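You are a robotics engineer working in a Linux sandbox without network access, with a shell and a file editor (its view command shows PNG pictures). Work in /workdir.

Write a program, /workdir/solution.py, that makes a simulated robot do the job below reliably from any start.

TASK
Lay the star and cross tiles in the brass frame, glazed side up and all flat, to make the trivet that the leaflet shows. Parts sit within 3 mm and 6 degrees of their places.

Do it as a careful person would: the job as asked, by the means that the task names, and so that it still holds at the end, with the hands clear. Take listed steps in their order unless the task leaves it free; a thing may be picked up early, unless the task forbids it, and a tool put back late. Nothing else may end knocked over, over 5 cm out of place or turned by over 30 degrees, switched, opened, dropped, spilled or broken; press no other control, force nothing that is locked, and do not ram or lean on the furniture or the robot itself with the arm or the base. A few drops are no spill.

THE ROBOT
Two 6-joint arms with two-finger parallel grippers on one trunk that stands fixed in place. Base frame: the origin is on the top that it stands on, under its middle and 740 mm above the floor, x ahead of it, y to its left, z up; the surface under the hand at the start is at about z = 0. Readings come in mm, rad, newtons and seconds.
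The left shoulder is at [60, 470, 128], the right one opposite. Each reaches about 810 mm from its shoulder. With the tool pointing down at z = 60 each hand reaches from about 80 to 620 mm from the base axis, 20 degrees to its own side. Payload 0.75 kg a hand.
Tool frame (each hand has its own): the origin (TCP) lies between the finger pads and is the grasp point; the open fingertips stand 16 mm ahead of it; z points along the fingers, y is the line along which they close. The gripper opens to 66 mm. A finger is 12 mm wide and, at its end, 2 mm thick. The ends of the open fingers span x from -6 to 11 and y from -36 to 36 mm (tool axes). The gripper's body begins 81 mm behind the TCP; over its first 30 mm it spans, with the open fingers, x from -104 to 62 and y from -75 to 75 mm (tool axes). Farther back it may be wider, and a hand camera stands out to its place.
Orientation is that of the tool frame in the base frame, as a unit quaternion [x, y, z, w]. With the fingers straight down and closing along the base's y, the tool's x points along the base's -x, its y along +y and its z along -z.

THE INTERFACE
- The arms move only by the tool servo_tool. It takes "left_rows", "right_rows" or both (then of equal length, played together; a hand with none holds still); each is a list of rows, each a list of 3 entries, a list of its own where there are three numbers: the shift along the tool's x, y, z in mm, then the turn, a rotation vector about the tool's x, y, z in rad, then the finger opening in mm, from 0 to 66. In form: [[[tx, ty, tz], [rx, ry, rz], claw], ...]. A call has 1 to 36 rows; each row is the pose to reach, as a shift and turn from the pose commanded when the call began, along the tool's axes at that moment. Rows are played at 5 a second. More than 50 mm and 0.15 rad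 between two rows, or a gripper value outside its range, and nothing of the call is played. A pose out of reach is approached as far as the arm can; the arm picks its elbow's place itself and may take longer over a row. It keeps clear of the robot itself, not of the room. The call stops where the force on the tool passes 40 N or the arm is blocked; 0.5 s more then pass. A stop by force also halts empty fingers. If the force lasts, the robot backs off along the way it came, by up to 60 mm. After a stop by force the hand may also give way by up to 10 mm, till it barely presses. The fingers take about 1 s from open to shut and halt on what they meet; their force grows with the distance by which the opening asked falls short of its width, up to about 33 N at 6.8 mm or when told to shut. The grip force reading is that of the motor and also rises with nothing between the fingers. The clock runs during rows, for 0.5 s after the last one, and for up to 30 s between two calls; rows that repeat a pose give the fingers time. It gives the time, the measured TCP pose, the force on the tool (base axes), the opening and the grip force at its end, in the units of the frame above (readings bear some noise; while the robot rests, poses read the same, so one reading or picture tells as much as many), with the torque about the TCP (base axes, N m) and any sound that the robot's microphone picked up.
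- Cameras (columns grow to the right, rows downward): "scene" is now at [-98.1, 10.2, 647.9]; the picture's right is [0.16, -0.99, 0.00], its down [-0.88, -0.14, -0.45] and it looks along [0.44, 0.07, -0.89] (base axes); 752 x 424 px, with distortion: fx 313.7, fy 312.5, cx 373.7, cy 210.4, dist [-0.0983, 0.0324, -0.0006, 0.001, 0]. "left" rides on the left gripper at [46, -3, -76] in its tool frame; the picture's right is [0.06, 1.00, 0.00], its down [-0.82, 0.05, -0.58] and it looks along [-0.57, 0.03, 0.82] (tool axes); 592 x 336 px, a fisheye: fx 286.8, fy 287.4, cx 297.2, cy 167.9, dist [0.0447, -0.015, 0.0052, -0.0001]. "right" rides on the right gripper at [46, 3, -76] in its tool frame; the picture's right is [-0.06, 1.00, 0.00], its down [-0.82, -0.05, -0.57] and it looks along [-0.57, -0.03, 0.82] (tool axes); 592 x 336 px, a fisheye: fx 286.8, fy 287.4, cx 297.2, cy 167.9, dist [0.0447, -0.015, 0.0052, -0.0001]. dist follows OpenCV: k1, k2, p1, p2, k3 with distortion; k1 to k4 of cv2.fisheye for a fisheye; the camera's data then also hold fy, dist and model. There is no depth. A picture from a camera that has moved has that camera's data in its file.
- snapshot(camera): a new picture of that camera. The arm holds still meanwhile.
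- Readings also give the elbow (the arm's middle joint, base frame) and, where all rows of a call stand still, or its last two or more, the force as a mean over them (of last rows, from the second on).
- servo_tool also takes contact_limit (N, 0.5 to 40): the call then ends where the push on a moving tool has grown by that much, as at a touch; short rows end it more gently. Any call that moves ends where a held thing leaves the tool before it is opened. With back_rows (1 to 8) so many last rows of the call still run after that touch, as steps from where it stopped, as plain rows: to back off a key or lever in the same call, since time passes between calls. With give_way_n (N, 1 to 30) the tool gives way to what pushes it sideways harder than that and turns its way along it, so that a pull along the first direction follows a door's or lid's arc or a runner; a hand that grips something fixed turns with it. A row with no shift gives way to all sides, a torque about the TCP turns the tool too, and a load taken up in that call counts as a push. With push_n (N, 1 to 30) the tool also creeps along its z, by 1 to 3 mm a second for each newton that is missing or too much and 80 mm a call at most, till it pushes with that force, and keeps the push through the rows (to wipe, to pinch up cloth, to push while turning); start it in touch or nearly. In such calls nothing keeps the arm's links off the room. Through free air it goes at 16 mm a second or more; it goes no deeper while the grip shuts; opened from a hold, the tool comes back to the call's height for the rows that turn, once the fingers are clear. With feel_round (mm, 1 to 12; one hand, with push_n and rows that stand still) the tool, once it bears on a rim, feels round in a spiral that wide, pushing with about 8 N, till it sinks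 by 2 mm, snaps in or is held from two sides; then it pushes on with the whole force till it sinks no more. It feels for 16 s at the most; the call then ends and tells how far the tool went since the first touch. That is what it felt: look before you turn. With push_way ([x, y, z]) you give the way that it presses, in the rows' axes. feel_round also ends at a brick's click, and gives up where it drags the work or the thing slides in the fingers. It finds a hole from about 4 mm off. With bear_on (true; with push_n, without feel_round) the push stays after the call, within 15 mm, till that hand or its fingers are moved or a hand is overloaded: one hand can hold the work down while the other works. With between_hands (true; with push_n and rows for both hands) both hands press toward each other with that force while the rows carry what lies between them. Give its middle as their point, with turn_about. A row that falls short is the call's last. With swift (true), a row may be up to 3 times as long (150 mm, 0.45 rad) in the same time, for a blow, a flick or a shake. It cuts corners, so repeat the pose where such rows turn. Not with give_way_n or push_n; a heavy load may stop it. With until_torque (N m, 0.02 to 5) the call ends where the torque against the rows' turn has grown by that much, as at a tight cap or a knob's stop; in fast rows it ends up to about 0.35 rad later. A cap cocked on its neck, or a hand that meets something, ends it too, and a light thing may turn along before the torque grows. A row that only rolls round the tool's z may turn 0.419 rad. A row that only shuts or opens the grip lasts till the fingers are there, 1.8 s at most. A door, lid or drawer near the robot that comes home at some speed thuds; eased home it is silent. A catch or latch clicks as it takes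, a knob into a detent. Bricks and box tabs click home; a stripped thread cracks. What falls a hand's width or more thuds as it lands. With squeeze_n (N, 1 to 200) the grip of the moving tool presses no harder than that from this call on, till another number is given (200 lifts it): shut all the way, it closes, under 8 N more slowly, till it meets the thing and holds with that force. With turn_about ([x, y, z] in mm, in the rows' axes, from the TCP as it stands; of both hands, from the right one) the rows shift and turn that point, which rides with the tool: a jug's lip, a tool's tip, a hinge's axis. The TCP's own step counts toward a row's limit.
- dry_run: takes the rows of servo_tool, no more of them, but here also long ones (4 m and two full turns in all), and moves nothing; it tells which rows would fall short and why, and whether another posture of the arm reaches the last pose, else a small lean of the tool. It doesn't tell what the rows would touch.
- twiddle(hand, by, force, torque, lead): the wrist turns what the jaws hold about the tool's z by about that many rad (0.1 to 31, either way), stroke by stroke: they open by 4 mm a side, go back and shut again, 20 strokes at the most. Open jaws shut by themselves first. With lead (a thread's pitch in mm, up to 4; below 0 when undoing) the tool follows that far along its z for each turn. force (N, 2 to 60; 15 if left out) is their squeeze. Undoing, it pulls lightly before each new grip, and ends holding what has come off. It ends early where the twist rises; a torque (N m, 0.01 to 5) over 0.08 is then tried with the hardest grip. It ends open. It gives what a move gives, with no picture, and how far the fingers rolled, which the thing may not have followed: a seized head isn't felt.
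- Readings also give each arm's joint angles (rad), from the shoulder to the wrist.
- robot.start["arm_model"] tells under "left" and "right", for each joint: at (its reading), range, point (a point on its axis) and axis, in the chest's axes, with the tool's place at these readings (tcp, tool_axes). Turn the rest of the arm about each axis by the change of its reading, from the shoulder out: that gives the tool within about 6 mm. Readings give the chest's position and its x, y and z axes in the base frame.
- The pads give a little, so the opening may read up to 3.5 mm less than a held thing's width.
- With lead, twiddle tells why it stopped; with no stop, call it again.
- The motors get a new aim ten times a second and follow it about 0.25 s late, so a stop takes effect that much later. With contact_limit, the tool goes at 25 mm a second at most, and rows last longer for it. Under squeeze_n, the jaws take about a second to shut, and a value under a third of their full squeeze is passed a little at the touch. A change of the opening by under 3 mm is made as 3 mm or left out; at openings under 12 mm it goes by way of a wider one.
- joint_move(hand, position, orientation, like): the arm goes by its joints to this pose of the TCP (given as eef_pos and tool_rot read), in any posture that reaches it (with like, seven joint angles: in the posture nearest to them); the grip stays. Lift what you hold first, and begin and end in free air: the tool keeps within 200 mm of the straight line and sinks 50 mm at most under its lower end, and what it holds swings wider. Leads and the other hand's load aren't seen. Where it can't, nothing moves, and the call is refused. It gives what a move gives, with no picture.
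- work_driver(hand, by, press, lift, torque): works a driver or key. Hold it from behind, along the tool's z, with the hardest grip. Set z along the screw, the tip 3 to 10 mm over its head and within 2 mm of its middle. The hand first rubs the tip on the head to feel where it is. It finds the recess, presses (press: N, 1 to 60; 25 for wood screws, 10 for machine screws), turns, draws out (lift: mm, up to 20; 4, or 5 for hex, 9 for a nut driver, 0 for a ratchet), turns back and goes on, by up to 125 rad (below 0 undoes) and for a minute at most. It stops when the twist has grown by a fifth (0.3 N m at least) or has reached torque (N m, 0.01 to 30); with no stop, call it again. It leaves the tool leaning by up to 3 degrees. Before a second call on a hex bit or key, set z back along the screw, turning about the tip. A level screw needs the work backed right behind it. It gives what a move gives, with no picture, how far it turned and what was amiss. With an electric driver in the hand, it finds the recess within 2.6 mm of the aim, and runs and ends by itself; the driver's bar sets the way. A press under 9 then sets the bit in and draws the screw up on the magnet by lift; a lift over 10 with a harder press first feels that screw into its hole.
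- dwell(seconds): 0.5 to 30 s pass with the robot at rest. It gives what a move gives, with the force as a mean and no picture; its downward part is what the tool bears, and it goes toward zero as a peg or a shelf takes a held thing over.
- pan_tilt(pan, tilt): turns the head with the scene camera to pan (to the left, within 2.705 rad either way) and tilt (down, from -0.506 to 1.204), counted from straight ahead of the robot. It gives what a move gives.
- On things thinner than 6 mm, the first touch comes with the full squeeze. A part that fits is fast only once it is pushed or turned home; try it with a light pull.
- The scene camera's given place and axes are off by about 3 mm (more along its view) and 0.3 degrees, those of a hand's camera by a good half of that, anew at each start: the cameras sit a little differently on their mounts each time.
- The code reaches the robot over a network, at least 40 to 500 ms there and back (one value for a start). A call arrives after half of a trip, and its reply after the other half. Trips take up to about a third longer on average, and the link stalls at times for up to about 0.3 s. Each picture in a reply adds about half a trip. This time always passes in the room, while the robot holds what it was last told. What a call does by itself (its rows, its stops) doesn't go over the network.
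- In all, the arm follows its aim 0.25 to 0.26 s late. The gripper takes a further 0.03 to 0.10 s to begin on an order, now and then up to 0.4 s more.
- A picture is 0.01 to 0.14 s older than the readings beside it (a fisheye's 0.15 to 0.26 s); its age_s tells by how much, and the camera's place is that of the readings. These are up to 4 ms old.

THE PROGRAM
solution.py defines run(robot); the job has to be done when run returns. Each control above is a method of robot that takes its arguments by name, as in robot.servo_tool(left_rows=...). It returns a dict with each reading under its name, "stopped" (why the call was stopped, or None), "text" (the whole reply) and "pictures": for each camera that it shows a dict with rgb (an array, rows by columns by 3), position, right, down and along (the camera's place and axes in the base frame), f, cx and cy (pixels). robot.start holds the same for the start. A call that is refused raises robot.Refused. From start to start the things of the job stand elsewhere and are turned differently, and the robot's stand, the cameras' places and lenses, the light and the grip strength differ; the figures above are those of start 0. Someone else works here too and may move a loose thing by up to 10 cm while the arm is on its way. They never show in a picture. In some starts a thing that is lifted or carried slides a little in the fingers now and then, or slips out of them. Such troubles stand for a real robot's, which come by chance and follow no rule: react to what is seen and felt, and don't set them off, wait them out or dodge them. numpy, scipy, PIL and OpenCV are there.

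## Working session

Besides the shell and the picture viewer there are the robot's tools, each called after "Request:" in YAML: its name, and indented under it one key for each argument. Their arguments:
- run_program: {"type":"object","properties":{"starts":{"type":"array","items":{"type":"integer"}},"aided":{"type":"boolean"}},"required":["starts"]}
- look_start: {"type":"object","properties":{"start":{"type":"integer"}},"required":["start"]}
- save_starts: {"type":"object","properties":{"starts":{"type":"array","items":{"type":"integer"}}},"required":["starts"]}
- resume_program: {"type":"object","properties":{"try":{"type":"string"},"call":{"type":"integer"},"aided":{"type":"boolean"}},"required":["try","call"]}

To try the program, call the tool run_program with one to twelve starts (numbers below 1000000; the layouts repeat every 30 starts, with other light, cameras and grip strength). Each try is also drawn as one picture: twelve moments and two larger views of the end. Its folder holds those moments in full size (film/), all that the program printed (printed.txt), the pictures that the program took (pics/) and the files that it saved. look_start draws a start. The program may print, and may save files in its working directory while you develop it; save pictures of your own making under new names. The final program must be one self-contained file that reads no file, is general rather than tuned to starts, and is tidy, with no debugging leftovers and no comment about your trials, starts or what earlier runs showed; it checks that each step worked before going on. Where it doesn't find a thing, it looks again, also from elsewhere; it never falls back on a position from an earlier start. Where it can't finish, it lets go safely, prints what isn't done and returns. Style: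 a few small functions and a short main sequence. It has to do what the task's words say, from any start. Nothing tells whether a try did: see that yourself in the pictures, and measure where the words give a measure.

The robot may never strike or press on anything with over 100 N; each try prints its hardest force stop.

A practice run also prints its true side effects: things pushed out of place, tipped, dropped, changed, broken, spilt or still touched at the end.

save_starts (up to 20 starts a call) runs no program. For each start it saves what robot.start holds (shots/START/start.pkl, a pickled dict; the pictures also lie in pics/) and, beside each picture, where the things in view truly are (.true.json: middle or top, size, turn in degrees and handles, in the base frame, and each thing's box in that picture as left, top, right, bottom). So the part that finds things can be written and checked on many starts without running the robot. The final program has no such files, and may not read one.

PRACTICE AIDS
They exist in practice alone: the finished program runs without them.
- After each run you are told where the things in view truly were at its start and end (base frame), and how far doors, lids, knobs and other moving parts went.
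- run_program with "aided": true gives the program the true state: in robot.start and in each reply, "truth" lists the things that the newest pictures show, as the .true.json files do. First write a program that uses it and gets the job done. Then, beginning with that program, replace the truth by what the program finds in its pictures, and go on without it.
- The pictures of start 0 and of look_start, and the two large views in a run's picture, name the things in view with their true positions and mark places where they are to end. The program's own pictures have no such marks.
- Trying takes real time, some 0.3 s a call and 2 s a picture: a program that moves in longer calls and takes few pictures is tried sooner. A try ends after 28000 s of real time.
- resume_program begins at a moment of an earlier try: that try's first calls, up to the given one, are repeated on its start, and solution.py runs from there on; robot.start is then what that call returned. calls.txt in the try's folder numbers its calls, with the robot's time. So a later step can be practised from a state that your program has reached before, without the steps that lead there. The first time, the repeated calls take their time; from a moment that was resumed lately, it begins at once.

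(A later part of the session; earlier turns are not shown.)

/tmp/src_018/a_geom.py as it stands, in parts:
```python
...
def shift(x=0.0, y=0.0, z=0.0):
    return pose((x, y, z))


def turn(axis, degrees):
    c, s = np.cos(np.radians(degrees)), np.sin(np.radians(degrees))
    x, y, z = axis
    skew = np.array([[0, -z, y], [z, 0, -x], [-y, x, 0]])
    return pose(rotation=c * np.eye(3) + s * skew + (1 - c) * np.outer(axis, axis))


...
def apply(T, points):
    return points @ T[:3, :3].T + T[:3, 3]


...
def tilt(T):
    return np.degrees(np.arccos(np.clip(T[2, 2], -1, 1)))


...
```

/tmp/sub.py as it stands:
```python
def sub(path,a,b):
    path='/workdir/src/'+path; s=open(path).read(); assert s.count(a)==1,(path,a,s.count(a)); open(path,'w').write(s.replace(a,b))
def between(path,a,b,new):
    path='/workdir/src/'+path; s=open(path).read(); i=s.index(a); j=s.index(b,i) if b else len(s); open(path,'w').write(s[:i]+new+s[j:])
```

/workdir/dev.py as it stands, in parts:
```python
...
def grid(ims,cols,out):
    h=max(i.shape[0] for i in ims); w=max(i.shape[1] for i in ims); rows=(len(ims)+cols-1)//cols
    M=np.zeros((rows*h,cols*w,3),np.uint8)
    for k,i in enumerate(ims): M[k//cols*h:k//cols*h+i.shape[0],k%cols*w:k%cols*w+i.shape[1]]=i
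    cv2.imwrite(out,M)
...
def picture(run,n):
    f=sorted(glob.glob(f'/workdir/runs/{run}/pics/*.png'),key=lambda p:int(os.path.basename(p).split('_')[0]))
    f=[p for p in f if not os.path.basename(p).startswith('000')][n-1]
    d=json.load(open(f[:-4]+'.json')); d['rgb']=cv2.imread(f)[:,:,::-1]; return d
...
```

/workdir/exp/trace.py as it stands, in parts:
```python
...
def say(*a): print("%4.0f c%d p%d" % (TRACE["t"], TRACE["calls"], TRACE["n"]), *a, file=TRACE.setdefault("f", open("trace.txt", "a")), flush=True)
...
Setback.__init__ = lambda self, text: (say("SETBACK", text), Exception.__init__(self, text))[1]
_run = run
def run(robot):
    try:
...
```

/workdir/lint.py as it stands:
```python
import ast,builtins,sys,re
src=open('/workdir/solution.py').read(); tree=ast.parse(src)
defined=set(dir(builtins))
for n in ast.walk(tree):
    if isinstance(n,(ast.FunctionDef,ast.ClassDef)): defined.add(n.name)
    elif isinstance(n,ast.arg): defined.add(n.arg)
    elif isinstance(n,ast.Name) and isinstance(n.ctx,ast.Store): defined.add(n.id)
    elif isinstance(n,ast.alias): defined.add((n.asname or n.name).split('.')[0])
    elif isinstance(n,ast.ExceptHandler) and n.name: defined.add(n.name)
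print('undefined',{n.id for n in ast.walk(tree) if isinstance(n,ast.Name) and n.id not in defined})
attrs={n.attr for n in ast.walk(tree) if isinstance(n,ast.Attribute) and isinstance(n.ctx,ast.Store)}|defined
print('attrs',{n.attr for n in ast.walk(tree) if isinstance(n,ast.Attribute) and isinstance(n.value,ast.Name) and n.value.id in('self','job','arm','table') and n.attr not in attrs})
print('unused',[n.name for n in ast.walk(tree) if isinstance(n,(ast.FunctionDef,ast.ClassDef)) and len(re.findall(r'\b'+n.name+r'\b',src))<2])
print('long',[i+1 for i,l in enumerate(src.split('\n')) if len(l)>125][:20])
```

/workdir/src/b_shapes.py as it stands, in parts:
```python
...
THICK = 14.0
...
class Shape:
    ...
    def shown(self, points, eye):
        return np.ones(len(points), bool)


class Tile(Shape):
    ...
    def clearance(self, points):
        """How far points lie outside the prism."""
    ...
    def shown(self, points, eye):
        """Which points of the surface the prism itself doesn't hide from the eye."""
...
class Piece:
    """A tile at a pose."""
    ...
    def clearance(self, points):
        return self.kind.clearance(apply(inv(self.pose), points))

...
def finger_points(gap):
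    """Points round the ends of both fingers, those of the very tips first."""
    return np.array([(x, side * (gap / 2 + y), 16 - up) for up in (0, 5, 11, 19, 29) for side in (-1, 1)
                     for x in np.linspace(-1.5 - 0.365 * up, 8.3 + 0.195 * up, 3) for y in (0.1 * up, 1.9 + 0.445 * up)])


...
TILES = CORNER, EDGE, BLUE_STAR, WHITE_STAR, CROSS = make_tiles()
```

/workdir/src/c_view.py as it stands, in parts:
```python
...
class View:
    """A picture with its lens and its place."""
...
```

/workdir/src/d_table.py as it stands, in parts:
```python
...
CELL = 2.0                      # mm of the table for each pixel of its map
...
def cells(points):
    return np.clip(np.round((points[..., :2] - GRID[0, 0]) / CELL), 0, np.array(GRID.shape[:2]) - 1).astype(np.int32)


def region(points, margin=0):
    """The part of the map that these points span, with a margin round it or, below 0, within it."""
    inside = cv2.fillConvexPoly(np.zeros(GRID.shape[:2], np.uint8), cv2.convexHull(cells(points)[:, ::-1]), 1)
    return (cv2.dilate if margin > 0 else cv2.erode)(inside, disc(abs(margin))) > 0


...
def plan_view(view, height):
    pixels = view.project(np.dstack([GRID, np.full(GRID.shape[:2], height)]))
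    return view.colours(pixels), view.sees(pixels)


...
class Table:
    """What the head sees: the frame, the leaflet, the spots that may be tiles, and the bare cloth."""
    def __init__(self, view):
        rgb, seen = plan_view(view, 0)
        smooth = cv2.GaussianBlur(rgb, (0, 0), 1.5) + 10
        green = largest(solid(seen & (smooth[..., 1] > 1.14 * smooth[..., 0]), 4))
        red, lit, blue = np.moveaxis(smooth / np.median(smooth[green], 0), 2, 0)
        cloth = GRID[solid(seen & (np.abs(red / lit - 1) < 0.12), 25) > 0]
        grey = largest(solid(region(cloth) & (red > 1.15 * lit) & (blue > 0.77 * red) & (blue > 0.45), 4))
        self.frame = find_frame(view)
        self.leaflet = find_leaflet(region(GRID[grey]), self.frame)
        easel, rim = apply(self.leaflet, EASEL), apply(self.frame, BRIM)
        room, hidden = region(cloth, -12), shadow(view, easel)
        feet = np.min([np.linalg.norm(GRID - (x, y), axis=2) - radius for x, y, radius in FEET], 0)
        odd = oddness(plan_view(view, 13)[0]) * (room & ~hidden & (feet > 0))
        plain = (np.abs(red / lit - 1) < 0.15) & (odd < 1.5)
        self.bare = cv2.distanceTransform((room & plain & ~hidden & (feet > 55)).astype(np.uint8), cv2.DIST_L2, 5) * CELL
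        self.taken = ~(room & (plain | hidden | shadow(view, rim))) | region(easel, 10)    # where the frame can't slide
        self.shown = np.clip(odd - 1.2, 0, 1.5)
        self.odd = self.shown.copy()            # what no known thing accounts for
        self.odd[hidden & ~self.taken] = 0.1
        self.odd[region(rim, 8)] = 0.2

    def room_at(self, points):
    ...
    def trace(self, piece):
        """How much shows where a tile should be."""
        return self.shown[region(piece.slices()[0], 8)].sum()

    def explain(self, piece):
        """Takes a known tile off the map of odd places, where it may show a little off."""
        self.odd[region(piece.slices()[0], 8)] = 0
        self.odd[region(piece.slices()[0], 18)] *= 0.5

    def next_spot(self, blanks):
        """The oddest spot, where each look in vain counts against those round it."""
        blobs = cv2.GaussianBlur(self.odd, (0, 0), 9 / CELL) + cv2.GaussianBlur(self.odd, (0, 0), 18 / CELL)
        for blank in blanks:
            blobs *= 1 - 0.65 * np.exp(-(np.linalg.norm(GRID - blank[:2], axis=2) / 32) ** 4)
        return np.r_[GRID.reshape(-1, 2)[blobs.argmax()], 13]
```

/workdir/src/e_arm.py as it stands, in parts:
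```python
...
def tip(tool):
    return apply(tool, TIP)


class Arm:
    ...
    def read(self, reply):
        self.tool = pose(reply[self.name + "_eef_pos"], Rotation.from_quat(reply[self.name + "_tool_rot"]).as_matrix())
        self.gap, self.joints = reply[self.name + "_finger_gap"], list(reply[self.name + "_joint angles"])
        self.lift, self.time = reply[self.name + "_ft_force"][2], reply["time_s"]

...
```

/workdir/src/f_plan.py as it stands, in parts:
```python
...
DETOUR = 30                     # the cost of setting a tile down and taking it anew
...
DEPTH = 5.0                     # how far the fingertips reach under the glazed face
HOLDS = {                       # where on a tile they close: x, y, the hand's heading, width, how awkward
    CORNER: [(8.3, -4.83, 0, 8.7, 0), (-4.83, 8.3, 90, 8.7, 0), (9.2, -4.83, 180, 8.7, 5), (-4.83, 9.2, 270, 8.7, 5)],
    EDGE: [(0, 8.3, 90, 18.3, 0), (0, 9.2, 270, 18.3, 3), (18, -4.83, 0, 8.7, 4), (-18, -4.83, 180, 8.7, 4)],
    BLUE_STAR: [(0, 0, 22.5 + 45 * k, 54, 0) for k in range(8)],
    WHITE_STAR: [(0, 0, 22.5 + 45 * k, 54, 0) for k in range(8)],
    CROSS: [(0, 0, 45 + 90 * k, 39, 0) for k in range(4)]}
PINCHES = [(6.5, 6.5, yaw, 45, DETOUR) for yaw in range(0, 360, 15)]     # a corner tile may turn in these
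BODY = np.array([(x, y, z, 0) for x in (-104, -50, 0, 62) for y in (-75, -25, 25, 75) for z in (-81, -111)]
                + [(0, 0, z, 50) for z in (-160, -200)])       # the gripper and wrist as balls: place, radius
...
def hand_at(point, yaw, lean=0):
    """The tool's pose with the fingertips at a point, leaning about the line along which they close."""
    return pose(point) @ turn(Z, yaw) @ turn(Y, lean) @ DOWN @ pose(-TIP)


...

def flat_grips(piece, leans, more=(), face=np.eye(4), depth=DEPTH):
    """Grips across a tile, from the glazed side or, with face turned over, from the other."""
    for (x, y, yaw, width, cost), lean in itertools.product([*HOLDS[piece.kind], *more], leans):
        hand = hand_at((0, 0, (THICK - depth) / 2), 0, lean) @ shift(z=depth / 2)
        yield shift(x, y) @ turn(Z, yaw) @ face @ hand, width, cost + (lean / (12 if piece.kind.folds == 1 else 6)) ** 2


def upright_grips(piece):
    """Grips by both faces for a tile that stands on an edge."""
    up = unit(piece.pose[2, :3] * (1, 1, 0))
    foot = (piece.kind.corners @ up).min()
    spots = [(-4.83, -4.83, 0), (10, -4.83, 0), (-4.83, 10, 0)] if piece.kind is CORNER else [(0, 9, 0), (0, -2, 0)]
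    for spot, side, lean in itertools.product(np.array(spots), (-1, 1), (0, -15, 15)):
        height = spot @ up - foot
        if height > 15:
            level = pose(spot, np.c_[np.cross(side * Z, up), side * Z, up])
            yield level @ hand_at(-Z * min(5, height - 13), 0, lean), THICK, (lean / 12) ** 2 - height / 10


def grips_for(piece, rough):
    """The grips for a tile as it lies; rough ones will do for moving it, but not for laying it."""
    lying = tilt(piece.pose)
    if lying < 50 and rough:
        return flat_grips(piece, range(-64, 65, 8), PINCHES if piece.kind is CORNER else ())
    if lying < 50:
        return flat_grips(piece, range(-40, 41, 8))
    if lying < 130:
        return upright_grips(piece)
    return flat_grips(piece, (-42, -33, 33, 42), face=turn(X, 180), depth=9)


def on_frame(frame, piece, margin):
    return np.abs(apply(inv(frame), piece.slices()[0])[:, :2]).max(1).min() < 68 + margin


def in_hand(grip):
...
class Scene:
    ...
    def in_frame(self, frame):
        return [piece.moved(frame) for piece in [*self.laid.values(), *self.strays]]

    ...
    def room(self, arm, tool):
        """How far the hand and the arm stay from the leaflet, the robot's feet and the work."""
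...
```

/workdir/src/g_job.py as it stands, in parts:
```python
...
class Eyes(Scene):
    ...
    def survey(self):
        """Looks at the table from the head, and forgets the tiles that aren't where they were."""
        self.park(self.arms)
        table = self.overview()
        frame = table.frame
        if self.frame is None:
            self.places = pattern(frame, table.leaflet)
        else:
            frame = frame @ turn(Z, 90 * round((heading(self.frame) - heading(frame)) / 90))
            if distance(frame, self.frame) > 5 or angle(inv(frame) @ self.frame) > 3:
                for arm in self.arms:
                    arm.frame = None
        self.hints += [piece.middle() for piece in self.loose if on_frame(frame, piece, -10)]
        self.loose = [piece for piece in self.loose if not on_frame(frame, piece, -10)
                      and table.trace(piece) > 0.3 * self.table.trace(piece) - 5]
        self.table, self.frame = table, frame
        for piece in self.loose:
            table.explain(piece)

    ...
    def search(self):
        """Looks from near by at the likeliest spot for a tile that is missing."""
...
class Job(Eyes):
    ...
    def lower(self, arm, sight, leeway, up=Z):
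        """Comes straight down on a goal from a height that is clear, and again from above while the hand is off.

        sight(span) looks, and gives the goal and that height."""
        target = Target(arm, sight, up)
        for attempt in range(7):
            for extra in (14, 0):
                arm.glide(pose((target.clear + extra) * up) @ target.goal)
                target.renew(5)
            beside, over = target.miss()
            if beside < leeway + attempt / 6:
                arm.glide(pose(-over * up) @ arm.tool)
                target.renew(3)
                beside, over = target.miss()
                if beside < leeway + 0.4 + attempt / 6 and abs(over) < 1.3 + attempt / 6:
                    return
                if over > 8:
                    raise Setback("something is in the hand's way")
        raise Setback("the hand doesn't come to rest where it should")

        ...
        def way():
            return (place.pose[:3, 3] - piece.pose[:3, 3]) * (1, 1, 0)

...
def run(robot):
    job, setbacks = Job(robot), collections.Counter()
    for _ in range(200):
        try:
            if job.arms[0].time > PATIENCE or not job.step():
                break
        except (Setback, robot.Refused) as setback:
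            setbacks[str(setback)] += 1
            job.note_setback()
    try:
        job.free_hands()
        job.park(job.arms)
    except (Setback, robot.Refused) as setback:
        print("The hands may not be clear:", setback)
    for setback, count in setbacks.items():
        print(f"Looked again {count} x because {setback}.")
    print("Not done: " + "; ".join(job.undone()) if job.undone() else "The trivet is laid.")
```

```bash
cd /workdir; grep -E "TAKE|LAY|SETBACK|SET DOWN|TOPPLE|NUDGE|CHECK|ADOPT|PICK OFF|DROP|ODD|PLAN|recog" runs/030_start48/trace.txt | awk '$1>650' | cut -c1-150 | head -50
```

```text
 651 c235 p80 DROP corner 3 high [153.8  27.9  75.3]
 653 c236 p80 SETBACK test drop
 671 c244 p81   ODD []
 681 c246 p82   recog 1 [153.9  28.2  13. ] ('corner', array([143.4,  18. ,  13. ]), 165) share 0.37 0.1s
 696 c249 p83   recog 2 [153.9  28.2  13. ] ('corner', array([138.7,  20.5,  14.9]), 167) share 0.34 0.5s
 711 c252 p84   recog 3 [153.9  28.2  13. ] ('corner', array([143.4,  19.3,  18.3]), 166) share 0.37 1.3s
 724 c256 p85   ODD []
 732 c258 p86   recog 1 [ 242. -418.   13.] ('white star', array([ 271.6, -429.8,   15.9]), 88) share 0.17 0.1s
 742 c260 p87   recog 2 [ 242. -418.   13.] ('edge', array([ 251. , -409.4,    8.7]), 174) share 0.05 0.6s
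 760 c263 p88   recog 3 [ 242. -418.   13.] ('edge', array([ 217.3, -409.4,   11.4]), 170) share 0.04 1.3s
 771 c266 p89   ODD []
 780 c268 p90   recog 1 [ 386. -418.   13.] ('white star', array([ 367.9, -427.7,    6.5]), 89) share 0.14 0.1s
 788 c270 p91   recog 2 [ 386. -418.   13.] ('corner', array([ 391.1, -412.8,   15.7]), 176) share 0.34 0.5s
 803 c273 p92   recog 3 [ 386. -418.   13.] ('corner', array([ 390. , -408.3,   10.9]), 176) share 0.26 1.0s
 814 c276 p93   ODD []
 822 c278 p94   recog 1 [ 370. -306.   13.] ('corner', array([ 347.7, -300.8,    2.3]), 30) share 0.13 0.1s
 830 c280 p95   recog 2 [ 370. -306.   13.] ('corner', array([ 340.6, -316.7,   20. ]), 2) share 0.36 0.4s
 845 c283 p96   recog 3 [ 370. -306.   13.] ('corner', array([ 341.2, -315.5,   23. ]), 7) share 0.26 0.9s
 856 c286 p97   ODD []
 865 c288 p98   recog 1 [198. -42.  13.] ('edge', array([192.7, -11.2,  27.8]), 66) share 0.17 0.1s
 874 c290 p99   recog 2 [198. -42.  13.] ('corner', array([193.9,   3.5,  18.2]), 155) share 0.13 0.4s
 889 c293 p100   recog 3 [198. -42.  13.] ('edge', array([187.5,  -9.6,  17.3]), 179) share 0.02 1.0s
 900 c296 p101   ODD []
 909 c298 p102   recog 1 [ 188. -146.   13.] ('corner', array([ 170.4, -118.4,   17.8]), 72) share 0.31 0.1s
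 918 c300 p103   recog 2 [ 188. -146.   13.] ('corner', array([ 177., -116.,   26.]), 73) share 0.25 0.5s
 934 c303 p104   recog 3 [ 188. -146.   13.] ('corner', array([ 206.5, -171.1,    7.3]), 170) share 0.25 1.0s
 946 c306 p105   ODD []
 956 c308 p106   recog 1 [236.  -2.  13.] ('edge', array([256.1,  24.8,   8.7]), 163) share 0.18 0.1s
 964 c310 p107   recog 2 [236.  -2.  13.] ('edge', array([261.7,  13. ,  -0.9]), 165) share 0.23 0.5s
 980 c313 p108   recog 3 [236.  -2.  13.] ('edge', array([275.3,  13. ,   7.5]), 165) share 0.24 1.1s
 991 c316 p109   ODD []
1000 c318 p110   recog 1 [248. -60.  13.] ('edge', array([279.4, -44.3,  28.4]), 76) share 0.16 0.1s
1009 c320 p111   recog 2 [248. -60.  13.] ('edge', array([266.7, -80. ,  -0.9]), 166) share 0.25 0.5s
1024 c323 p112   recog 3 [248. -60.  13.] ('edge', array([280.5, -92.5,   9.5]), 167) share 0.25 1.0s
1034 c326 p113   ODD []
1044 c328 p114   recog 1 [172. -84.  13.] ('corner', array([138.6, -90.4,  -9.1]), 92) share 0.36 0.1s
1052 c330 p115   recog 2 [172. -84.  13.] ('corner', array([ 159.3, -105.6,   27.2]), 18) share 0.32 0.4s
1068 c333 p116   recog 3 [172. -84.  13.] ('corner', array([ 155. , -110.1,   14.5]), 161) share 0.40 1.1s
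1079 c336 p117   ODD []
1089 c338 p118   recog 1 [156. -20.  13.] ('white star', array([135.5, -21.1, -20.5]), 90) share 0.29 0.1s
1106 c342 p119   recog 2 [156. -20.  13.] ('edge', array([132.8, -37.3,  27. ]), 166) share 0.07 0.5s
1121 c345 p120   recog 3 [156. -20.  13.] ('corner', array([123.4,   3.3,  19.1]), 163) share 0.16 1.1s
1132 c348 p121   ODD []
1142 c350 p122   recog 1 [200.  24.  13.] ('corner', array([189.1,   6.8,  14.1]), 170) share 0.60 0.1s
1150 c352 p123   recog 2 [200.  24.  13.] ('corner', array([187.9,   7.4,  19.3]), 175) share 0.65 0.4s
1150 c353 p124 ADOPT True strays 1
1150 c353 p124 PICK OFF [('corner', '[-12.7  40.   11.4] h-30.4 t176.0')]
1161 c356 p125   ODD []
1171 c358 p126 TAKE left corner [188.6   8.   19.3] tilt 175 lean 147 w 8.7 open 22.7 cost 15.3
1219 c381 p137 SETBACK something is in the hand's way
```

```bash
cd /workdir; n=$(grep -n "LAY 1[01]" runs/030_start27/trace.txt | tail -1 | cut -d: -f1); tail -n +$n runs/030_start27/trace.txt | grep -E "TAKE|LAY|SETBACK|SET DOWN|TOPPLE|NUDGE|CHECK|ADOPT|PICK OFF|PLAN|grip 0"  | cut -c1-130 | head -36
```

```text
3923 c1601 p570 LAY 11 held off [-0.1  0.5  0.3] [ 0.  -0.2 -0.2]
3955 c1617 p577 CHECK 4
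3963 c1620 p578 CHECK 9
3980 c1623 p579   PLAN [(43, 12, None)]
3991 c1626 p580 TAKE right cross [ 676.2 -340.3   16. ] tilt 11 lean 40 w 39 open 53 cost 48.9
4032 c1642 p587   grip 0 gap 42.7 force 32.9
4036 c1644 p588 SET DOWN [ 580.  -524.     9.9] lean 39 tile tilt 1
4070 c1658 p590   PLAN [(13, 12, 'r')]
4078 c1660 p591   PLAN [(14, 12, 'r')]
4078 c1660 p591 TAKE right cross [ 585.9 -527.9    6.4] tilt 2 lean 16 w 39 open 53 cost 8.0
4109 c1674 p597   grip 0 gap 37.4 force 33.3
4112 c1676 p598 LAY 12 held off [ 0.5 -0.6 -0.6] [-4.3 -4.6 -0. ]
4119 c1678 p599 SETBACK there is no room to lay the cross tile
4126 c1681 p599   grip 0 gap 36.5 force 32.6
4129 c1684 p600 SET DOWN [ 292.  -332.    10.5] lean 3 tile tilt 0
4178 c1703 p603 CHECK 1
4197 c1708 p605 CHECK 3
4218 c1713 p607 CHECK 2
4233 c1717 p609 CHECK 0
4249 c1720 p610   PLAN [(19, 12, 'r')]
4249 c1720 p610 TAKE right cross [ 296.8 -331.5    7.1] tilt 2 lean 16 w 39 open 53 cost 8.2
4285 c1731 p614   grip 0 gap 37.7 force 32.8
4288 c1733 p615 LAY 12 held off [ 0.8  0.6 -0.2] [ 5.8 -6.6 -0.2]
4295 c1735 p616 SETBACK there is no room to lay the cross tile
4302 c1738 p616   grip 0 gap 36.5 force 33.2
4305 c1741 p617 SET DOWN [ 292.  -332.     9.6] lean 3 tile tilt 0
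4354 c1760 p620 CHECK 1
4372 c1765 p622 CHECK 3
4394 c1770 p624 CHECK 2
4408 c1774 p626 CHECK 0
4424 c1777 p627   PLAN [(24, 12, 'r')]
4424 c1777 p627 TAKE right cross [ 297.3 -331.1    7. ] tilt 2 lean 16 w 39 open 53 cost 8.2
4460 c1788 p631   grip 0 gap 37.7 force 33.2
4464 c1790 p632 LAY 12 held off [ 1.   0.8 -0.2] [ 8.8 -8.8 -0.1]
4471 c1792 p633 SETBACK there is no room to lay the cross tile
4478 c1795 p633   grip 0 gap 36.5 force 28.5
```

```bash
cd /workdir; grep -E "TAKE|LAY|SETBACK|SET DOWN|TOPPLE|NUDGE|CHECK|ADOPT|PICK OFF|DROP|PLAN" runs/030_start48/trace.txt | awk '$1>1170' | cut -c1-125 | awk '{$2="";print}' | head -60; awk '$1>=4109 && $1<=4119' runs/030_start27/trace.txt | cut -c1-170
```

```text
1171  p126 TAKE left corner [188.6 8. 19.3] tilt 175 lean 147 w 8.7 open 22.7 cost 15.3
1219  p137 SETBACK something is in the hand's way
1257  p141 ADOPT True strays 1
1257  p141 PICK OFF [('corner', '[-12.9 39.8 12.9] h-13.7 t172.9')]
1279  p143 TAKE left corner [188.6 7.9 20.4] tilt 172 lean 147 w 8.7 open 22.7 cost 21.1
1316  p150 SET DOWN [ 28. 196. 15.7] lean 48 tile tilt 97
1373  p153 CHECK 0
1394  p155 CHECK 2
1401  p156 CHECK 1
1416  p158 TAKE left corner [ 29.2 179.4 15.8] tilt 91 lean 90 w 14.0 open 28.0 cost -1.9
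1446  p163 SET DOWN [100. 172. 14.2] lean 0 tile tilt 90
1466  p164 TOPPLE
1488  p167 PLAN [(3, 3, 'l')]
1488  p167 TAKE left corner [128.1 174.5 5.6] tilt 4 lean 0 w 8.7 open 22.7 cost 0.1
1512  p172 LAY 3 held off [-1.4 0. 1. ] [-0.1 1.6 0. ]
1551  p180 PLAN [(0, 6, 'l'), (1, 5, 'r'), (1, 7, 'l'), (2, 4, 'r')]
1551  p180 TAKE left edge [390.3 168.2 14.9] tilt 1 lean 0 w 18.3 open 32.3 cost 0.4
1583  p185 LAY 6 held off [0. 0.3 1. ] [-0.2 0.4 0.6]
1621  p192 PLAN [(1, 5, 'r'), (1, 7, 'l'), (2, 4, 'r')]
1621  p192 TAKE right edge [ 338.2 -302.5 16.1] tilt 2 lean 0 w 18.3 open 32.3 cost 0.4
1663  p197 LAY 5 held off [ 0.1 -0. -0.6] [0.1 0.1 0.5]
1692  p202 PLAN [(1, 7, 'l'), (2, 4, 'r')]
1692  p202 TAKE left edge [472.3 385.5 6. ] tilt 2 lean 0 w 18.3 open 32.3 cost 0.4
1741  p209 LAY 7 held off [-0.3 -1.6 0.3] [-1.2 1.5 -1.2]
1779  p216 PLAN [(2, 4, 'r')]
1779  p216 TAKE right edge [ 308.2 -446.6 10.6] tilt 18 lean 8 w 18.3 open 32.3 cost 1.9
1838  p221 DROP edge 4 high [ 195.8 -116.8 76.8]
1841  p221 SETBACK test drop
1894  p225 CHECK 0
1910  p227 CHECK 2
1917  p228 CHECK 1
1934  p230 TAKE right white star [ 198.8 -190.4 16.9] tilt 2 lean 0 w 54 open 66.0 cost 0.1
1968  p235 SET DOWN [ 100. -188. 9.] lean 0 tile tilt 0
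2006  p238 SETBACK there is no way to take the edge tile
2054  p243 TAKE right edge [ 200.5 -135.6 17.2] tilt 89 lean 90 w 14.0 open 28.0 cost -1.7
2146  p265 SETBACK the hand doesn't come to rest where it should
2205  p270 TAKE right edge [ 200.4 -135.4 17.7] tilt 89 lean 90 w 14.0 open 28.0 cost -1.5
2299  p292 SETBACK the hand doesn't come to rest where it should
2361  p297 TAKE right edge [ 200.2 -135.6 17.7] tilt 89 lean 90 w 14.0 open 28.0 cost 4.3
2452  p319 SETBACK the hand doesn't come to rest where it should
2510  p324 TAKE right edge [ 200.8 -134.7 17.5] tilt 89 lean 90 w 14.0 open 28.0 cost 4.5
2605  p346 SETBACK the hand doesn't come to rest where it should
2667  p351 TAKE right edge [ 200.6 -135.3 17.5] tilt 89 lean 90 w 14.0 open 28.0 cost 7.3
2759  p373 SETBACK the hand doesn't come to rest where it should
2822  p378 TAKE right edge [ 198.5 -135.4 15.5] tilt 89 lean 90 w 14.0 open 28.0 cost 10.4
2914  p399 SETBACK the hand doesn't come to rest where it should
2978  p404 TAKE right edge [ 198.7 -135.5 15.3] tilt 89 lean 90 w 14.0 open 28.0 cost 13.7
3071  p426 SETBACK the hand doesn't come to rest where it should
3133  p431 TAKE right edge [ 198.1 -135.8 15.8] tilt 89 lean 90 w 14.0 open 28.0 cost 12.6
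3206  p447 SETBACK something is in the hand's way
3272  p452 TAKE right edge [ 198.6 -136. 15.6] tilt 88 lean 90 w 14.0 open 28.0 cost 17.7
3361  p473 SETBACK the hand doesn't come to rest where it should
3423  p478 TAKE right edge [ 198.7 -135.6 15.5] tilt 88 lean 90 w 14.0 open 28.0 cost 19.9
3518  p500 SETBACK the hand doesn't come to rest where it should
3582  p505 TAKE right edge [ 198.4 -135.7 15.5] tilt 88 lean 90 w 14.0 open 28.0 cost 23.1
3669  p526 SETBACK the hand doesn't come to rest where it should
3730  p531 TAKE right edge [ 198.4 -135.6 15.6] tilt 89 lean 90 w 14.0 open 28.0 cost 22.4
3825  p553 SETBACK the hand doesn't come to rest where it should
3890  p558 TAKE right edge [ 198.5 -135.6 15.4] tilt 89 lean 90 w 14.0 open 28.0 cost 28.0
3976  p579 SETBACK the hand doesn't come to rest where it should
4109 c1674 p597   grip 0 gap 37.4 force 33.3
4112 c1675 p597   glide r 64 to [ 585.7 -523.9   75. ] err [ 0.9  0.6 -0.8] [ 0.1  0.5 -0.1] F [ 0.8  0.5 -3.1]
4112 c1676 p598   reloc cross share 0.80 len 1661 moved [ 1.7 -0.7 -0.9] [-3.1 -5.5  0. ] 0.3s
4112 c1676 p598 LAY 12 held off [ 0.5 -0.6 -0.6] [-4.3 -4.6 -0. ]
4119 c1677 p598   glide r 541 to [471.1   5.8  75. ] err [-6.1 -8.6 -0.9] [-0.1  0.3 -0.1] F [-5.5 -6.3 -0.4]
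4119 c1678 p599   reloc cross share 0.68 len 1672 moved [ 0.6  0.5 -0.7] [ 4.3 -5.  -0. ] 0.3s
4119 c1678 p599   reloc frame share 0.78 len 4989 moved [-1.4 -0.2 -3.1] [-0.1 -0.3 -0.3] 1.7s
4119 c1678 p599 SETBACK there is no room to lay the cross tile
```

```bash
cd /workdir; awk '$1>=2205 && $1<=2299' runs/030_start48/trace.txt | grep -E "miss|glide|reloc" | cut -c1-150 | awk '{$1="";$2="";print}' | head -16; cat /tmp/v1.py; python3 /tmp/v1.py 030_start48 270 271 272 273 274 275
```

```text
  p270 glide r 404 to [ 200.3 -134.9 75. ] err [-1.5 -3.2 -2. ] [-0.5 -0.1 -0.1] F [-1.2 -3.6 -0.2]
  p271 reloc edge share 0.60 len 481 moved [-1.7 0.7 -0.8] [-0.2 1. 0.6] 0.6s
  p271 glide r 20 to [ 198.8 -134.8 52.9] err [0.7 4.5 2.7] [ 0.5 -0.4 0.5] F [0.2 0.2 2. ]
  p272 reloc edge share 0.59 len 526 moved [-0.4 0.8 0. ] [-0. 0.3 0.2] 0.2s
  p272 glide r 17 to [ 197.8 -132.3 38.9] err [-0.1 -0.3 0.6] [ 0.2 0.2 -0.1] F [0.4 1. 2. ]
  p273 reloc edge share 0.59 len 584 moved [-0.3 0.2 -0.3] [ 0. -0.1 -0.2] 0.2s
  p273 miss [ 0.3 25.6] release 0.5 drift [-1.7 2.8 0. ]
  p273 glide r 26 to [ 197.7 -132.7 13.9] err [0.4 0.7 5.8] [ 0.5 -0.1 -0. ] F [-1.9 -5.3 19. ]
  p274 reloc edge share 0.65 len 662 moved [-0.2 0.8 -0.2] [0. 0.2 0.3] 0.1s
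  p274 miss [0.8 6. ] release 0.5 drift [-1.4 3.2 0. ]
  p274 glide r 33 to [ 197.9 -132.8 52.5] err [0. 0.6 1.3] [ 0.3 -0.1 -0.1] F [ 0.5 0.9 -1.7]
  p275 reloc edge share 0.61 len 534 moved [ 0.2 -1.1 0.1] [ 0.2 -0.1 -0.1] 0.2s
  p275 glide r 15 to [ 197.5 -132.8 38.6] err [0.6 0.5 1. ] [ 0. -0.3 -0. ] F [0.1 0.9 1.7]
  p276 reloc edge share 0.63 len 583 moved [0.2 0.4 0. ] [-0.2 -0.2 0.1] 0.2s
  p276 miss [ 0.6 25.7] release 0.5 drift [-0.8 3.1 0. ]
  p276 glide r 26 to [ 198.2 -132.3 13.9] err [-0.3 1.2 5.8] [ 0.4 -0.1 -0. ] F [-2.4 -4.7 17.5]
exec(open('/workdir/dev.py').read())
run=sys.argv[1]; ns=[int(a) for a in sys.argv[2:]]
E=events(run); ims=[]
for n in ns:
    es=[e for e in E if e['n']==n and e['kind'] in('reloc','recog')]
    if es:
        v=eview(run,es[0]); 
        last={}
        for e in es: last[(e['shape'],tuple((e.get('T0',e['T'])[:2,3]/25).round()))]=e
        im=overlay(v,[(eshape(eview(run,e),e),e['T']) for e in last.values()],None,0,1,False)
        ims.append(label(im,'p%d '%n+' '.join('%s %.2f'%(e['shape'],e['share']) for e in last.values())))
    else:
        im=picture(run,n)['rgb'][:,:,::-1]; ims.append(label(cv2.resize(im,(592,336)),'p%d'%n))
grid(ims,2 if len(ims)<5 else 3,'/workdir/v/a.png')
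```

View /workdir/v/a.png

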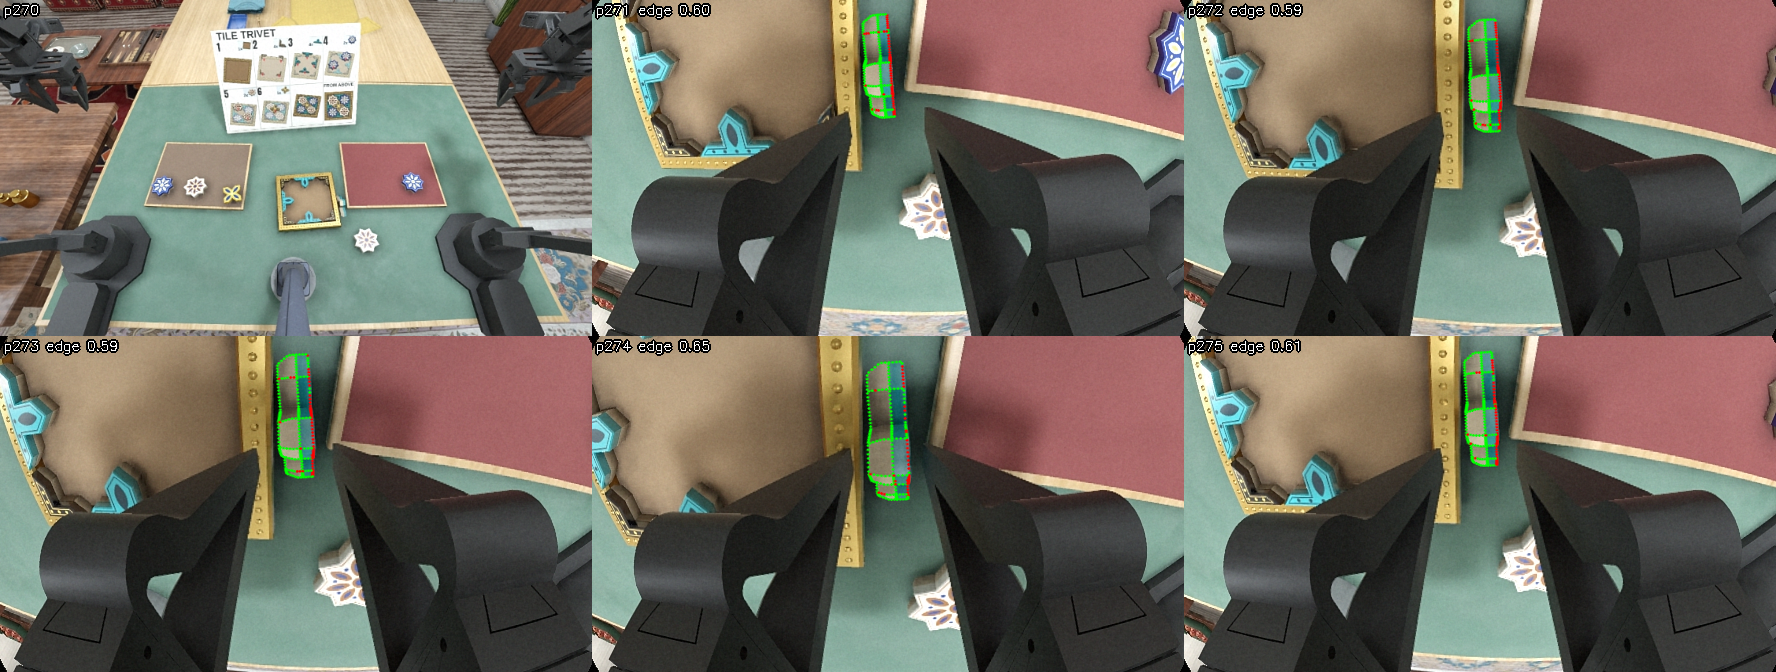

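```bash
cd /workdir
grep -E "LAY|SETBACK|SET DOWN|NUDGE|PICK OFF|DRAW" runs/030_start27/trace.txt | awk '$1<3930' | cut -c1-90 | awk '{$2="";$3="";print}' | sed 's/held off.*//; s/\[.*//' | tr '\n' ';' | cut -c1-1900; echo; cat runs/030_*/trace.txt runs/021_*/trace.txt | grep " miss " | sed 's/.*miss \[//; s/\].*//' | awk '$2<9.5{h[int($2+20.5)-20]++} END{for(k=-8;k<10;k++) printf "%d:%d ",k,h[k]}'
```

```text
281   SET DOWN ;380   SET DOWN ;478   SET DOWN ;537   DRAW right ;686   DRAW left ;809   DRAW left ;929   DRAW right ;1047   DRAW left ;1155   DRAW right ;1264   DRAW left ;1458   LAY 1 ;1538   LAY 3 ;1620   LAY 2 ;1699   SET DOWN ;1789   SET DOWN ;1891   SET DOWN ;1958   SET DOWN ;2046   SET DOWN ;2117   SET DOWN ;2209   SET DOWN ;2296   SET DOWN ;2412   SET DOWN ;2488   SET DOWN ;2561   SET DOWN ;2676   SETBACK the hand doesn't come to rest where it should;2772   SET DOWN ;2857   LAY 0 ;2887   SETBACK there is no room to lay the corner tile;2895   SET DOWN ;3019   LAY 0 ;3086   SETBACK the hand doesn't come to rest where it should;3094   SET DOWN ;3200   LAY 0 ;3289   LAY 6 ;3352   LAY 5 ;3481   LAY 7 ;3556   LAY 4 ;3641   LAY 9 ;3739   LAY 8 ;3809   LAY 10 ;3923   LAY 11 ;

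-8:1 -7:0 -6:1 -5:2 -4:7 -3:9 -2:33 -1:133 0:403 1:231 2:67 3:16 4:9 5:5 6:78 7:51 8:31 9:63 
```

```bash
cd /workdir; awk '$1>=1640 && $1<=2900' runs/030_start27/trace.txt | grep -E "PLAN|TAKE|SET DOWN|free spot|SLIDE|TOPPLE" | awk '{$2="";$3="";print}' | cut -c1-110 | head -34; cat runs/030_*/trace.txt runs/021_*/trace.txt | grep -B3 " miss " | grep -E "glide|miss" | python3 -c "
import sys,re,collections
h=collections.Counter();prev=None;F=0
for l in sys.stdin:
    if 'glide' in l: F=float(re.search(r'F \[([^\]]*)',l)[1].split()[2]);continue
    o=float(re.search(r'miss \[([^\]]*)',l)[1].split()[1])
    if prev is not None and prev>9 and o<9: h[int(round(o)),int(F>11)]+=1
    prev=o
print(sorted(h.items()))"
```

```text
1660   PLAN [(44, 0, None)]
1669   free spot 23.3 1.2s
1669   free spot 24.6 1.2s
1669   free spot 23.8 1.2s
1669   TAKE left corner [426.4 436.5 5. ] tilt 6 lean 0 w 8.7 open 22.7 cost 0.3
1699   SET DOWN [484. 484. 9.] lean 0 tile tilt 1
1749   PLAN [(44, 0, None)]
1759   free spot 21.9 1.1s
1759   free spot 21.8 1.2s
1759   free spot 22.5 1.3s
1759   TAKE left corner [486. 481.3 3. ] tilt 5 lean 0 w 8.7 open 22.7 cost 0.2
1789   SET DOWN [556. 508. 9.] lean 0 tile tilt 1
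1836   PLAN [(44, 0, None)]
1846   free spot 23.4 1.2s
1846   free spot 23.4 1.2s
1846   free spot 23.5 1.3s
1846   TAKE left corner [548.7 526. 2. ] tilt 3 lean 0 w 8.7 open 22.7 cost 0.3
1891   SET DOWN [532. 436. 9.] lean 0 tile tilt 2
1921   PLAN [(44, 0, None)]
1929   free spot 21.9 1.2s
1929   free spot 23.2 1.2s
1929   free spot 22.8 1.2s
1929   TAKE left corner [523.9 434.1 4.1] tilt 4 lean 0 w 8.7 open 22.7 cost 0.1
1958   SET DOWN [436. 412. 9.] lean 0 tile tilt 1
1987   PLAN [(44, 0, None)]
1994   free spot 23.2 1.4s
1994   free spot 24.5 1.4s
1994   free spot 23.8 1.4s
1994   TAKE left corner [424.1 418.9 3.7] tilt 6 lean 0 w 8.7 open 22.7 cost 0.3
2046   SET DOWN [484. 436. 9.] lean 0 tile tilt 1
2073   PLAN [(44, 0, None)]
2081   free spot 23.2 1.1s
2081   free spot 23.2 1.2s
2081   free spot 24.6 1.2s
[((-8, 0), 1), ((-6, 0), 1), ((-5, 0), 1), ((-4, 0), 7), ((-3, 0), 9), ((-2, 0), 37), ((-1, 0), 123), ((0, 0), 424), ((1, 0), 191), ((2, 0), 59), ((3, 0), 10), ((4, 0), 3), ((5, 0), 3), ((6, 0), 4), ((6, 1), 69), ((7, 0), 8), ((7, 1), 33), ((8, 0), 5), ((8, 1), 6), ((9, 0), 5)]
```

```bash
cd /workdir; export OMP_NUM_THREADS=1; awk '$1>=2760 && $1<=3230' runs/030_start27/trace.txt | grep -E "PLAN|TAKE|SET DOWN|LAY|SETBACK" | awk '{$2="";$3="";print}' | cut -c1-110; python3 - <<'EOF'
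exec(open('/workdir/dev.py').read())
HOLDS[CROSS].append((-17.5,0,0,18.3,3))
for kind in (CORNER,EDGE,BLUE_STAR,CROSS):
    p=Piece(kind,np.eye(4)); G=list(grips_for(p,False))
    for i in range(0,len(G),11):
        if kind.folds>1 and 0<i<len(G)-11 : continue
        print(kind.name,HOLDS[kind][i//11],' '.join('%4.1f'%(p.clearance(apply(t,finger_points(w+8))).min()+1) for t,w,c in G[i:i+11]))
EOF
```

```text
2772   SET DOWN [484. 460. 9.] lean 0 tile tilt 1
2807   PLAN [(15, 0, 'l')]
2807   TAKE left corner [487.5 457.6 10.5] tilt 4 lean 24 w 8.7 open 22.7 cost 7.6
2857   LAY 0 held off [2.4 0.3 2.3] [ 1.5 0.3 -0.1]
2887   SETBACK there is no room to lay the corner tile
2895   SET DOWN [268. 364. 5.2] lean 9 tile tilt 1
2973   PLAN [(13, 0, 'l')]
2986   PLAN [(23, 0, 'l')]
2986   TAKE left corner [265.5 382.2 2.1] tilt 3 lean 32 w 8.7 open 22.7 cost 16.4
3019   LAY 0 held off [1.1 0.1 0.7] [-0.2 0.7 -0.3]
3086   SETBACK the hand doesn't come to rest where it should
3094   SET DOWN [676. 436. 10.2] lean 36 tile tilt 1
3160   PLAN [(21, 0, 'l')]
3168   PLAN [(29, 0, 'l')]
3168   TAKE left corner [677.3 434.2 1. ] tilt 5 lean 32 w 8.7 open 22.7 cost 16.1
3200   LAY 0 held off [ 1. -0. 2.7] [-0. 0.6 0.3]
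corner (8.3, -4.83, 0, 8.7, 0)  0.5  2.0  3.4  3.5  3.6  3.9  4.3  4.4  4.3  4.3  4.4
corner (-4.83, 8.3, 90, 8.7, 0)  0.5  2.0  3.4  3.5  3.6  3.9  4.3  4.4  4.3  4.3  4.4
corner (9.2, -4.83, 180, 8.7, 5)  5.0  5.0  5.0  4.9  4.4  4.0  3.7  3.5  2.6  1.0 -0.7
corner (-4.83, 9.2, 270, 8.7, 5)  5.0  5.0  5.0  4.9  4.4  4.0  3.7  3.5  2.6  1.0 -0.7
edge (0, 8.3, 90, 18.3, 0)  0.5  2.0  3.4  3.5  3.6  3.9  4.3  4.4  4.3  4.3  4.4
edge (0, 9.2, 270, 18.3, 3)  5.0  5.0  5.0  4.9  4.4  4.0  3.7  3.5  2.6  1.0 -0.7
edge (18, -4.83, 0, 8.7, 4)  0.5  2.0  3.4  3.5  3.7  4.0  4.4  4.4  4.3  4.4  4.5
edge (-18, -4.83, 180, 8.7, 4)  0.5  2.0  3.4  3.5  3.7  4.0  4.4  4.4  4.3  4.4  4.5
blue star (0, 0, 22.5, 54, 0)  3.7  3.8  4.0  4.7  4.8  4.7  4.6  4.2  3.4  3.3  3.3
blue star (0, 0, 337.5, 54, 0)  3.7  3.8  4.0  4.7  4.8  4.7  4.6  4.2  3.4  3.3  3.3
cross (0, 0, 45, 39, 0)  2.8  2.8  3.4  4.3  4.3  4.0  3.9  3.7  2.8  2.8  2.8
cross (-17.5, 0, 0, 18.3, 3)  4.0  3.9  3.8  3.6  3.0  2.6  2.3  2.2  2.2  1.0 -0.7
```

```bash
cd /workdir; export OMP_NUM_THREADS=1 OPENBLAS_NUM_THREADS=1; cat > /tmp/e2.py <<'EOF'
exec(open('/workdir/exp/sub.py').read())
P,G,T='f_plan.py','g_job.py','d_table.py'
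sub(P,'''    CROSS: [(0, 0, 45 + 90 * k, 39, 0) for k in range(4)]}
PINCHES = [(6.5, 6.5, yaw, 45, DETOUR) for yaw in range(0, 360, 15)]     # a corner tile may turn in these''',
'''    CROSS: [(0, 0, 45 + 90 * k, 39, 0) for k in range(4)]
    + [(-17.5, 0, 0, 18.3, 3), (0, -17.5, 90, 18.3, 3), (17.5, 0, 180, 18.3, 3), (0, 17.5, 270, 18.3, 3)]}
PINCHES = tuple((6.5, 6.5, yaw, 45, DETOUR) for yaw in range(0, 360, 15))     # a corner tile may turn in these''')
between(P,'def flat_grips(','def upright_grips(','''@functools.cache
def flat_grips(kind, leans, more=(), face=0, depth=DEPTH):
    """Grips across a tile, from the glazed side or, with face 180, from the other. Leaning fingers turn it in a notch."""
    grips = []
    for (x, y, yaw, width, cost), lean in itertools.product([*HOLDS[kind], *more], leans):
        tool = shift(x, y) @ turn(Z, yaw) @ turn(X, face) @ hand_at(Z * (THICK - depth) / 2, 0, lean) @ shift(z=depth / 2)
        if kind.clearance(apply(tool, finger_points(width + 8))).min() > -0.25:
            grips.append((tool, width, cost + (lean / (6 if width > 30 and kind.folds > 1 else 12)) ** 2))
    return grips


''')
sub(P,'''    """Grips by both faces for a tile that stands on an edge."""''','''    """Grips by both faces for a tile that stands on an edge; near its middle if there is room."""''')
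sub(P,'''    spots = [(-4.83, -4.83, 0), (10, -4.83, 0), (-4.83, 10, 0)] if piece.kind is CORNER else [(0, 9, 0), (0, -2, 0)]
    for spot, side, lean in itertools.product(np.array(spots), (-1, 1), (0, -15, 15)):
''','''    spots = ([(-4.83, -4.83), (10, -4.83), (-4.83, 10), (17.5, -4.83), (-4.83, 17.5)] if piece.kind is CORNER
             else [(0, 9), (0, -2), (0, 17.5)])
    for spot, side, lean in itertools.product(np.c_[spots, np.zeros(len(spots))], (-1, 1), (0, -15, 15)):
''')
sub(P,'''            yield level @ hand_at(-Z * min(5, height - 13), 0, lean), THICK, (lean / 12) ** 2 - height / 10''',
'''            cost = (lean / 12) ** 2 - height / 10 + 5 * (spot.max() > 15)
            yield level @ hand_at(-Z * min(5, height - 13), 0, lean), THICK, cost''')
sub(P,'flat_grips(piece, range(-64, 65, 8)','flat_grips(piece.kind, range(-64, 65, 8)')
sub(P,'flat_grips(piece, range(-40, 41, 8))','flat_grips(piece.kind, range(-40, 41, 8))')
sub(P,'flat_grips(piece, (-42, -33, 33, 42), face=turn(X, 180), depth=9)','flat_grips(piece.kind, (-42, -33, 33, 42), face=180, depth=9)')
sub(P,'''def on_frame(frame, piece, margin):
''','''def on_frame(frame, piece, margin):
    """Whether a tile reaches into the frame, or stands so near it that the rim is in a finger's way."""
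    margin += 30 if 50 < tilt(piece.pose) < 130 else 0
''')
sub(G,'''                if over > 8:''','''                if attempt and over > 4.5 and arm.lift > 11:''')
sub(T,'''        self.odd = self.shown.copy()            # what no known thing accounts for
        self.odd[hidden & ~self.taken] = 0.1
        self.odd[region(rim, 8)] = 0.2
''','''        self.odd = self.shown * (region(rim, -20) | ~region(rim, 8))        # what no known thing accounts for
        self.unclear = 0.1 * (hidden & ~self.taken) + 0.2 * region(rim, 8)  # where a tile may lie unnoticed
''')
sub(T,'''        blobs = cv2.GaussianBlur(self.odd, (0, 0), 9 / CELL) + cv2.GaussianBlur(self.odd, (0, 0), 18 / CELL)
''','''        blobs = sum(cv2.GaussianBlur(self.odd + self.unclear, (0, 0), size / CELL) for size in (9, 18))
''')
sub(G,'''        for piece in self.loose:
            table.explain(piece)''','''        for piece in self.loose + self.in_frame(frame):
            table.explain(piece)''')
EOF
python3 /tmp/e2.py; python3 build.py; python3 lint.py; cat > /tmp/s4.py <<'EOF'
exec(open('/workdir/dev.py').read())
for k in TILES: print(k.name,len(grips_for(Piece(k,np.eye(4)),False)),len(grips_for(Piece(k,np.eye(4)),True)),len(grips_for(Piece(k,turn(X,180)),True)),end='; ')
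ims=[]
for run,n in (('030_start48',81),('030_start48',222),('027_start65',109),('030_start31',1)):
    p=picture(run,n); T=Table(View(p)); c=cells(T.frame[:3,3]); s=np.s_[c[0]-60:c[0]+60,c[1]-60:c[1]+60]
    a=plan_view(View(p),13)[0][s][::-1,::-1,::-1]; b=np.dstack([np.clip((T.odd+T.unclear)[s][::-1,::-1]*140,0,255)]*3)
    ims.append(cv2.resize(np.vstack([a,b]).astype(np.uint8),None,fx=2,fy=2))
grid(ims,4,'v/a.png')
EOF
python3 /tmp/s4.py
```

```text
1716 lines
undefined set()
attrs set()
unused []
long []
corner 40 460 8; edge 40 52 8; blue star 88 136 32; white star 88 136 32; cross 84 120 24; 
```

View /workdir/v/a.png

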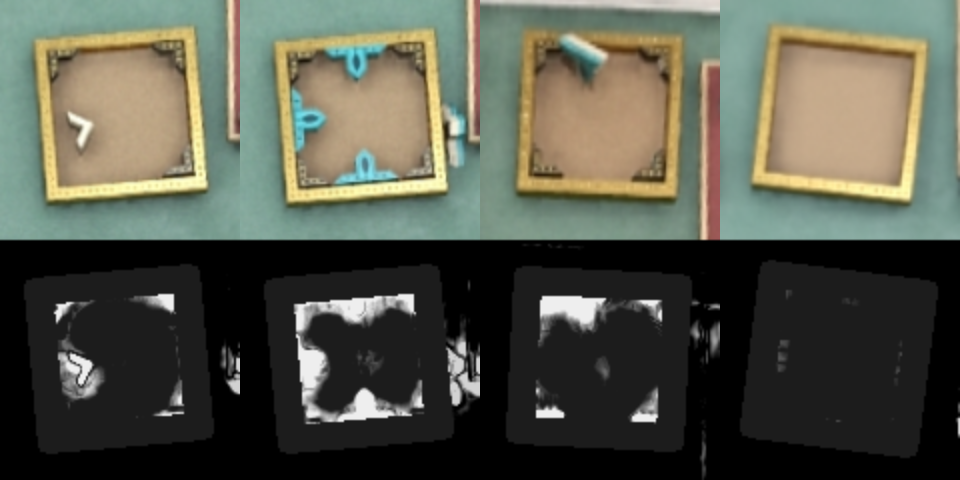

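```bash
cd /workdir; python3 - <<'EOF'
exec(open('/workdir/exp/sub.py').read())
sub('g_job.py','''        except (Setback, robot.Refused) as setback:
            setbacks[str(setback)] += 1''','''        except mishaps as setback:
            setbacks[str(setback)] += 1''')
sub('g_job.py','''    except (Setback, robot.Refused) as setback:
        print("The hands''','''    except mishaps as setback:
        print("The hands''')
sub('g_job.py','''    job, setbacks = Job(robot), collections.Counter()
''','''    job, setbacks = Job(robot), collections.Counter()
    mishaps = Setback, robot.Refused, ValueError, IndexError, cv2.error     # the last three: pictures that make no sense
''')
s=open('exp/trace.py').read()
s=s.replace('_run = run\n','''_step = Job.step
def step_logged(self):
    try: return _step(self)
    except (Setback, TimeUp): raise
    except Exception: say("BUG", traceback.format_exc()); raise
Job.step = step_logged
_run = run
''')
open('exp/trace.py','w').write(s)
EOF
cat > exp/force.py <<'EOF'

# ---- experiment: prefer the high upright grips and the cross's arm grips
HOLDS[CROSS] = [h[:4] + (h[4] + (8 if h[3] > 30 else 0),) for h in HOLDS[CROSS]]
_upright = upright_grips
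def upright_grips(piece):
    for tool, width, cost in _upright(piece): yield tool, width, cost - 8 * (tip(tool)[:2].max() > 11)
EOF
cat > exp/smoke.py <<'EOF'

# ---- experiment: short run, the cross first
CAP = 560
_pattern = pattern
def pattern(frame, leaflet):
    places = _pattern(frame, leaflet)
    return places[-1:] + places[:-1]
EOF
python3 build.py; python3 lint.py; python3 build.py exp/trace.py exp/force.py exp/smoke.py
```

```text
1717 lines
undefined set()
attrs set()
unused []
long []
1815 lines
```

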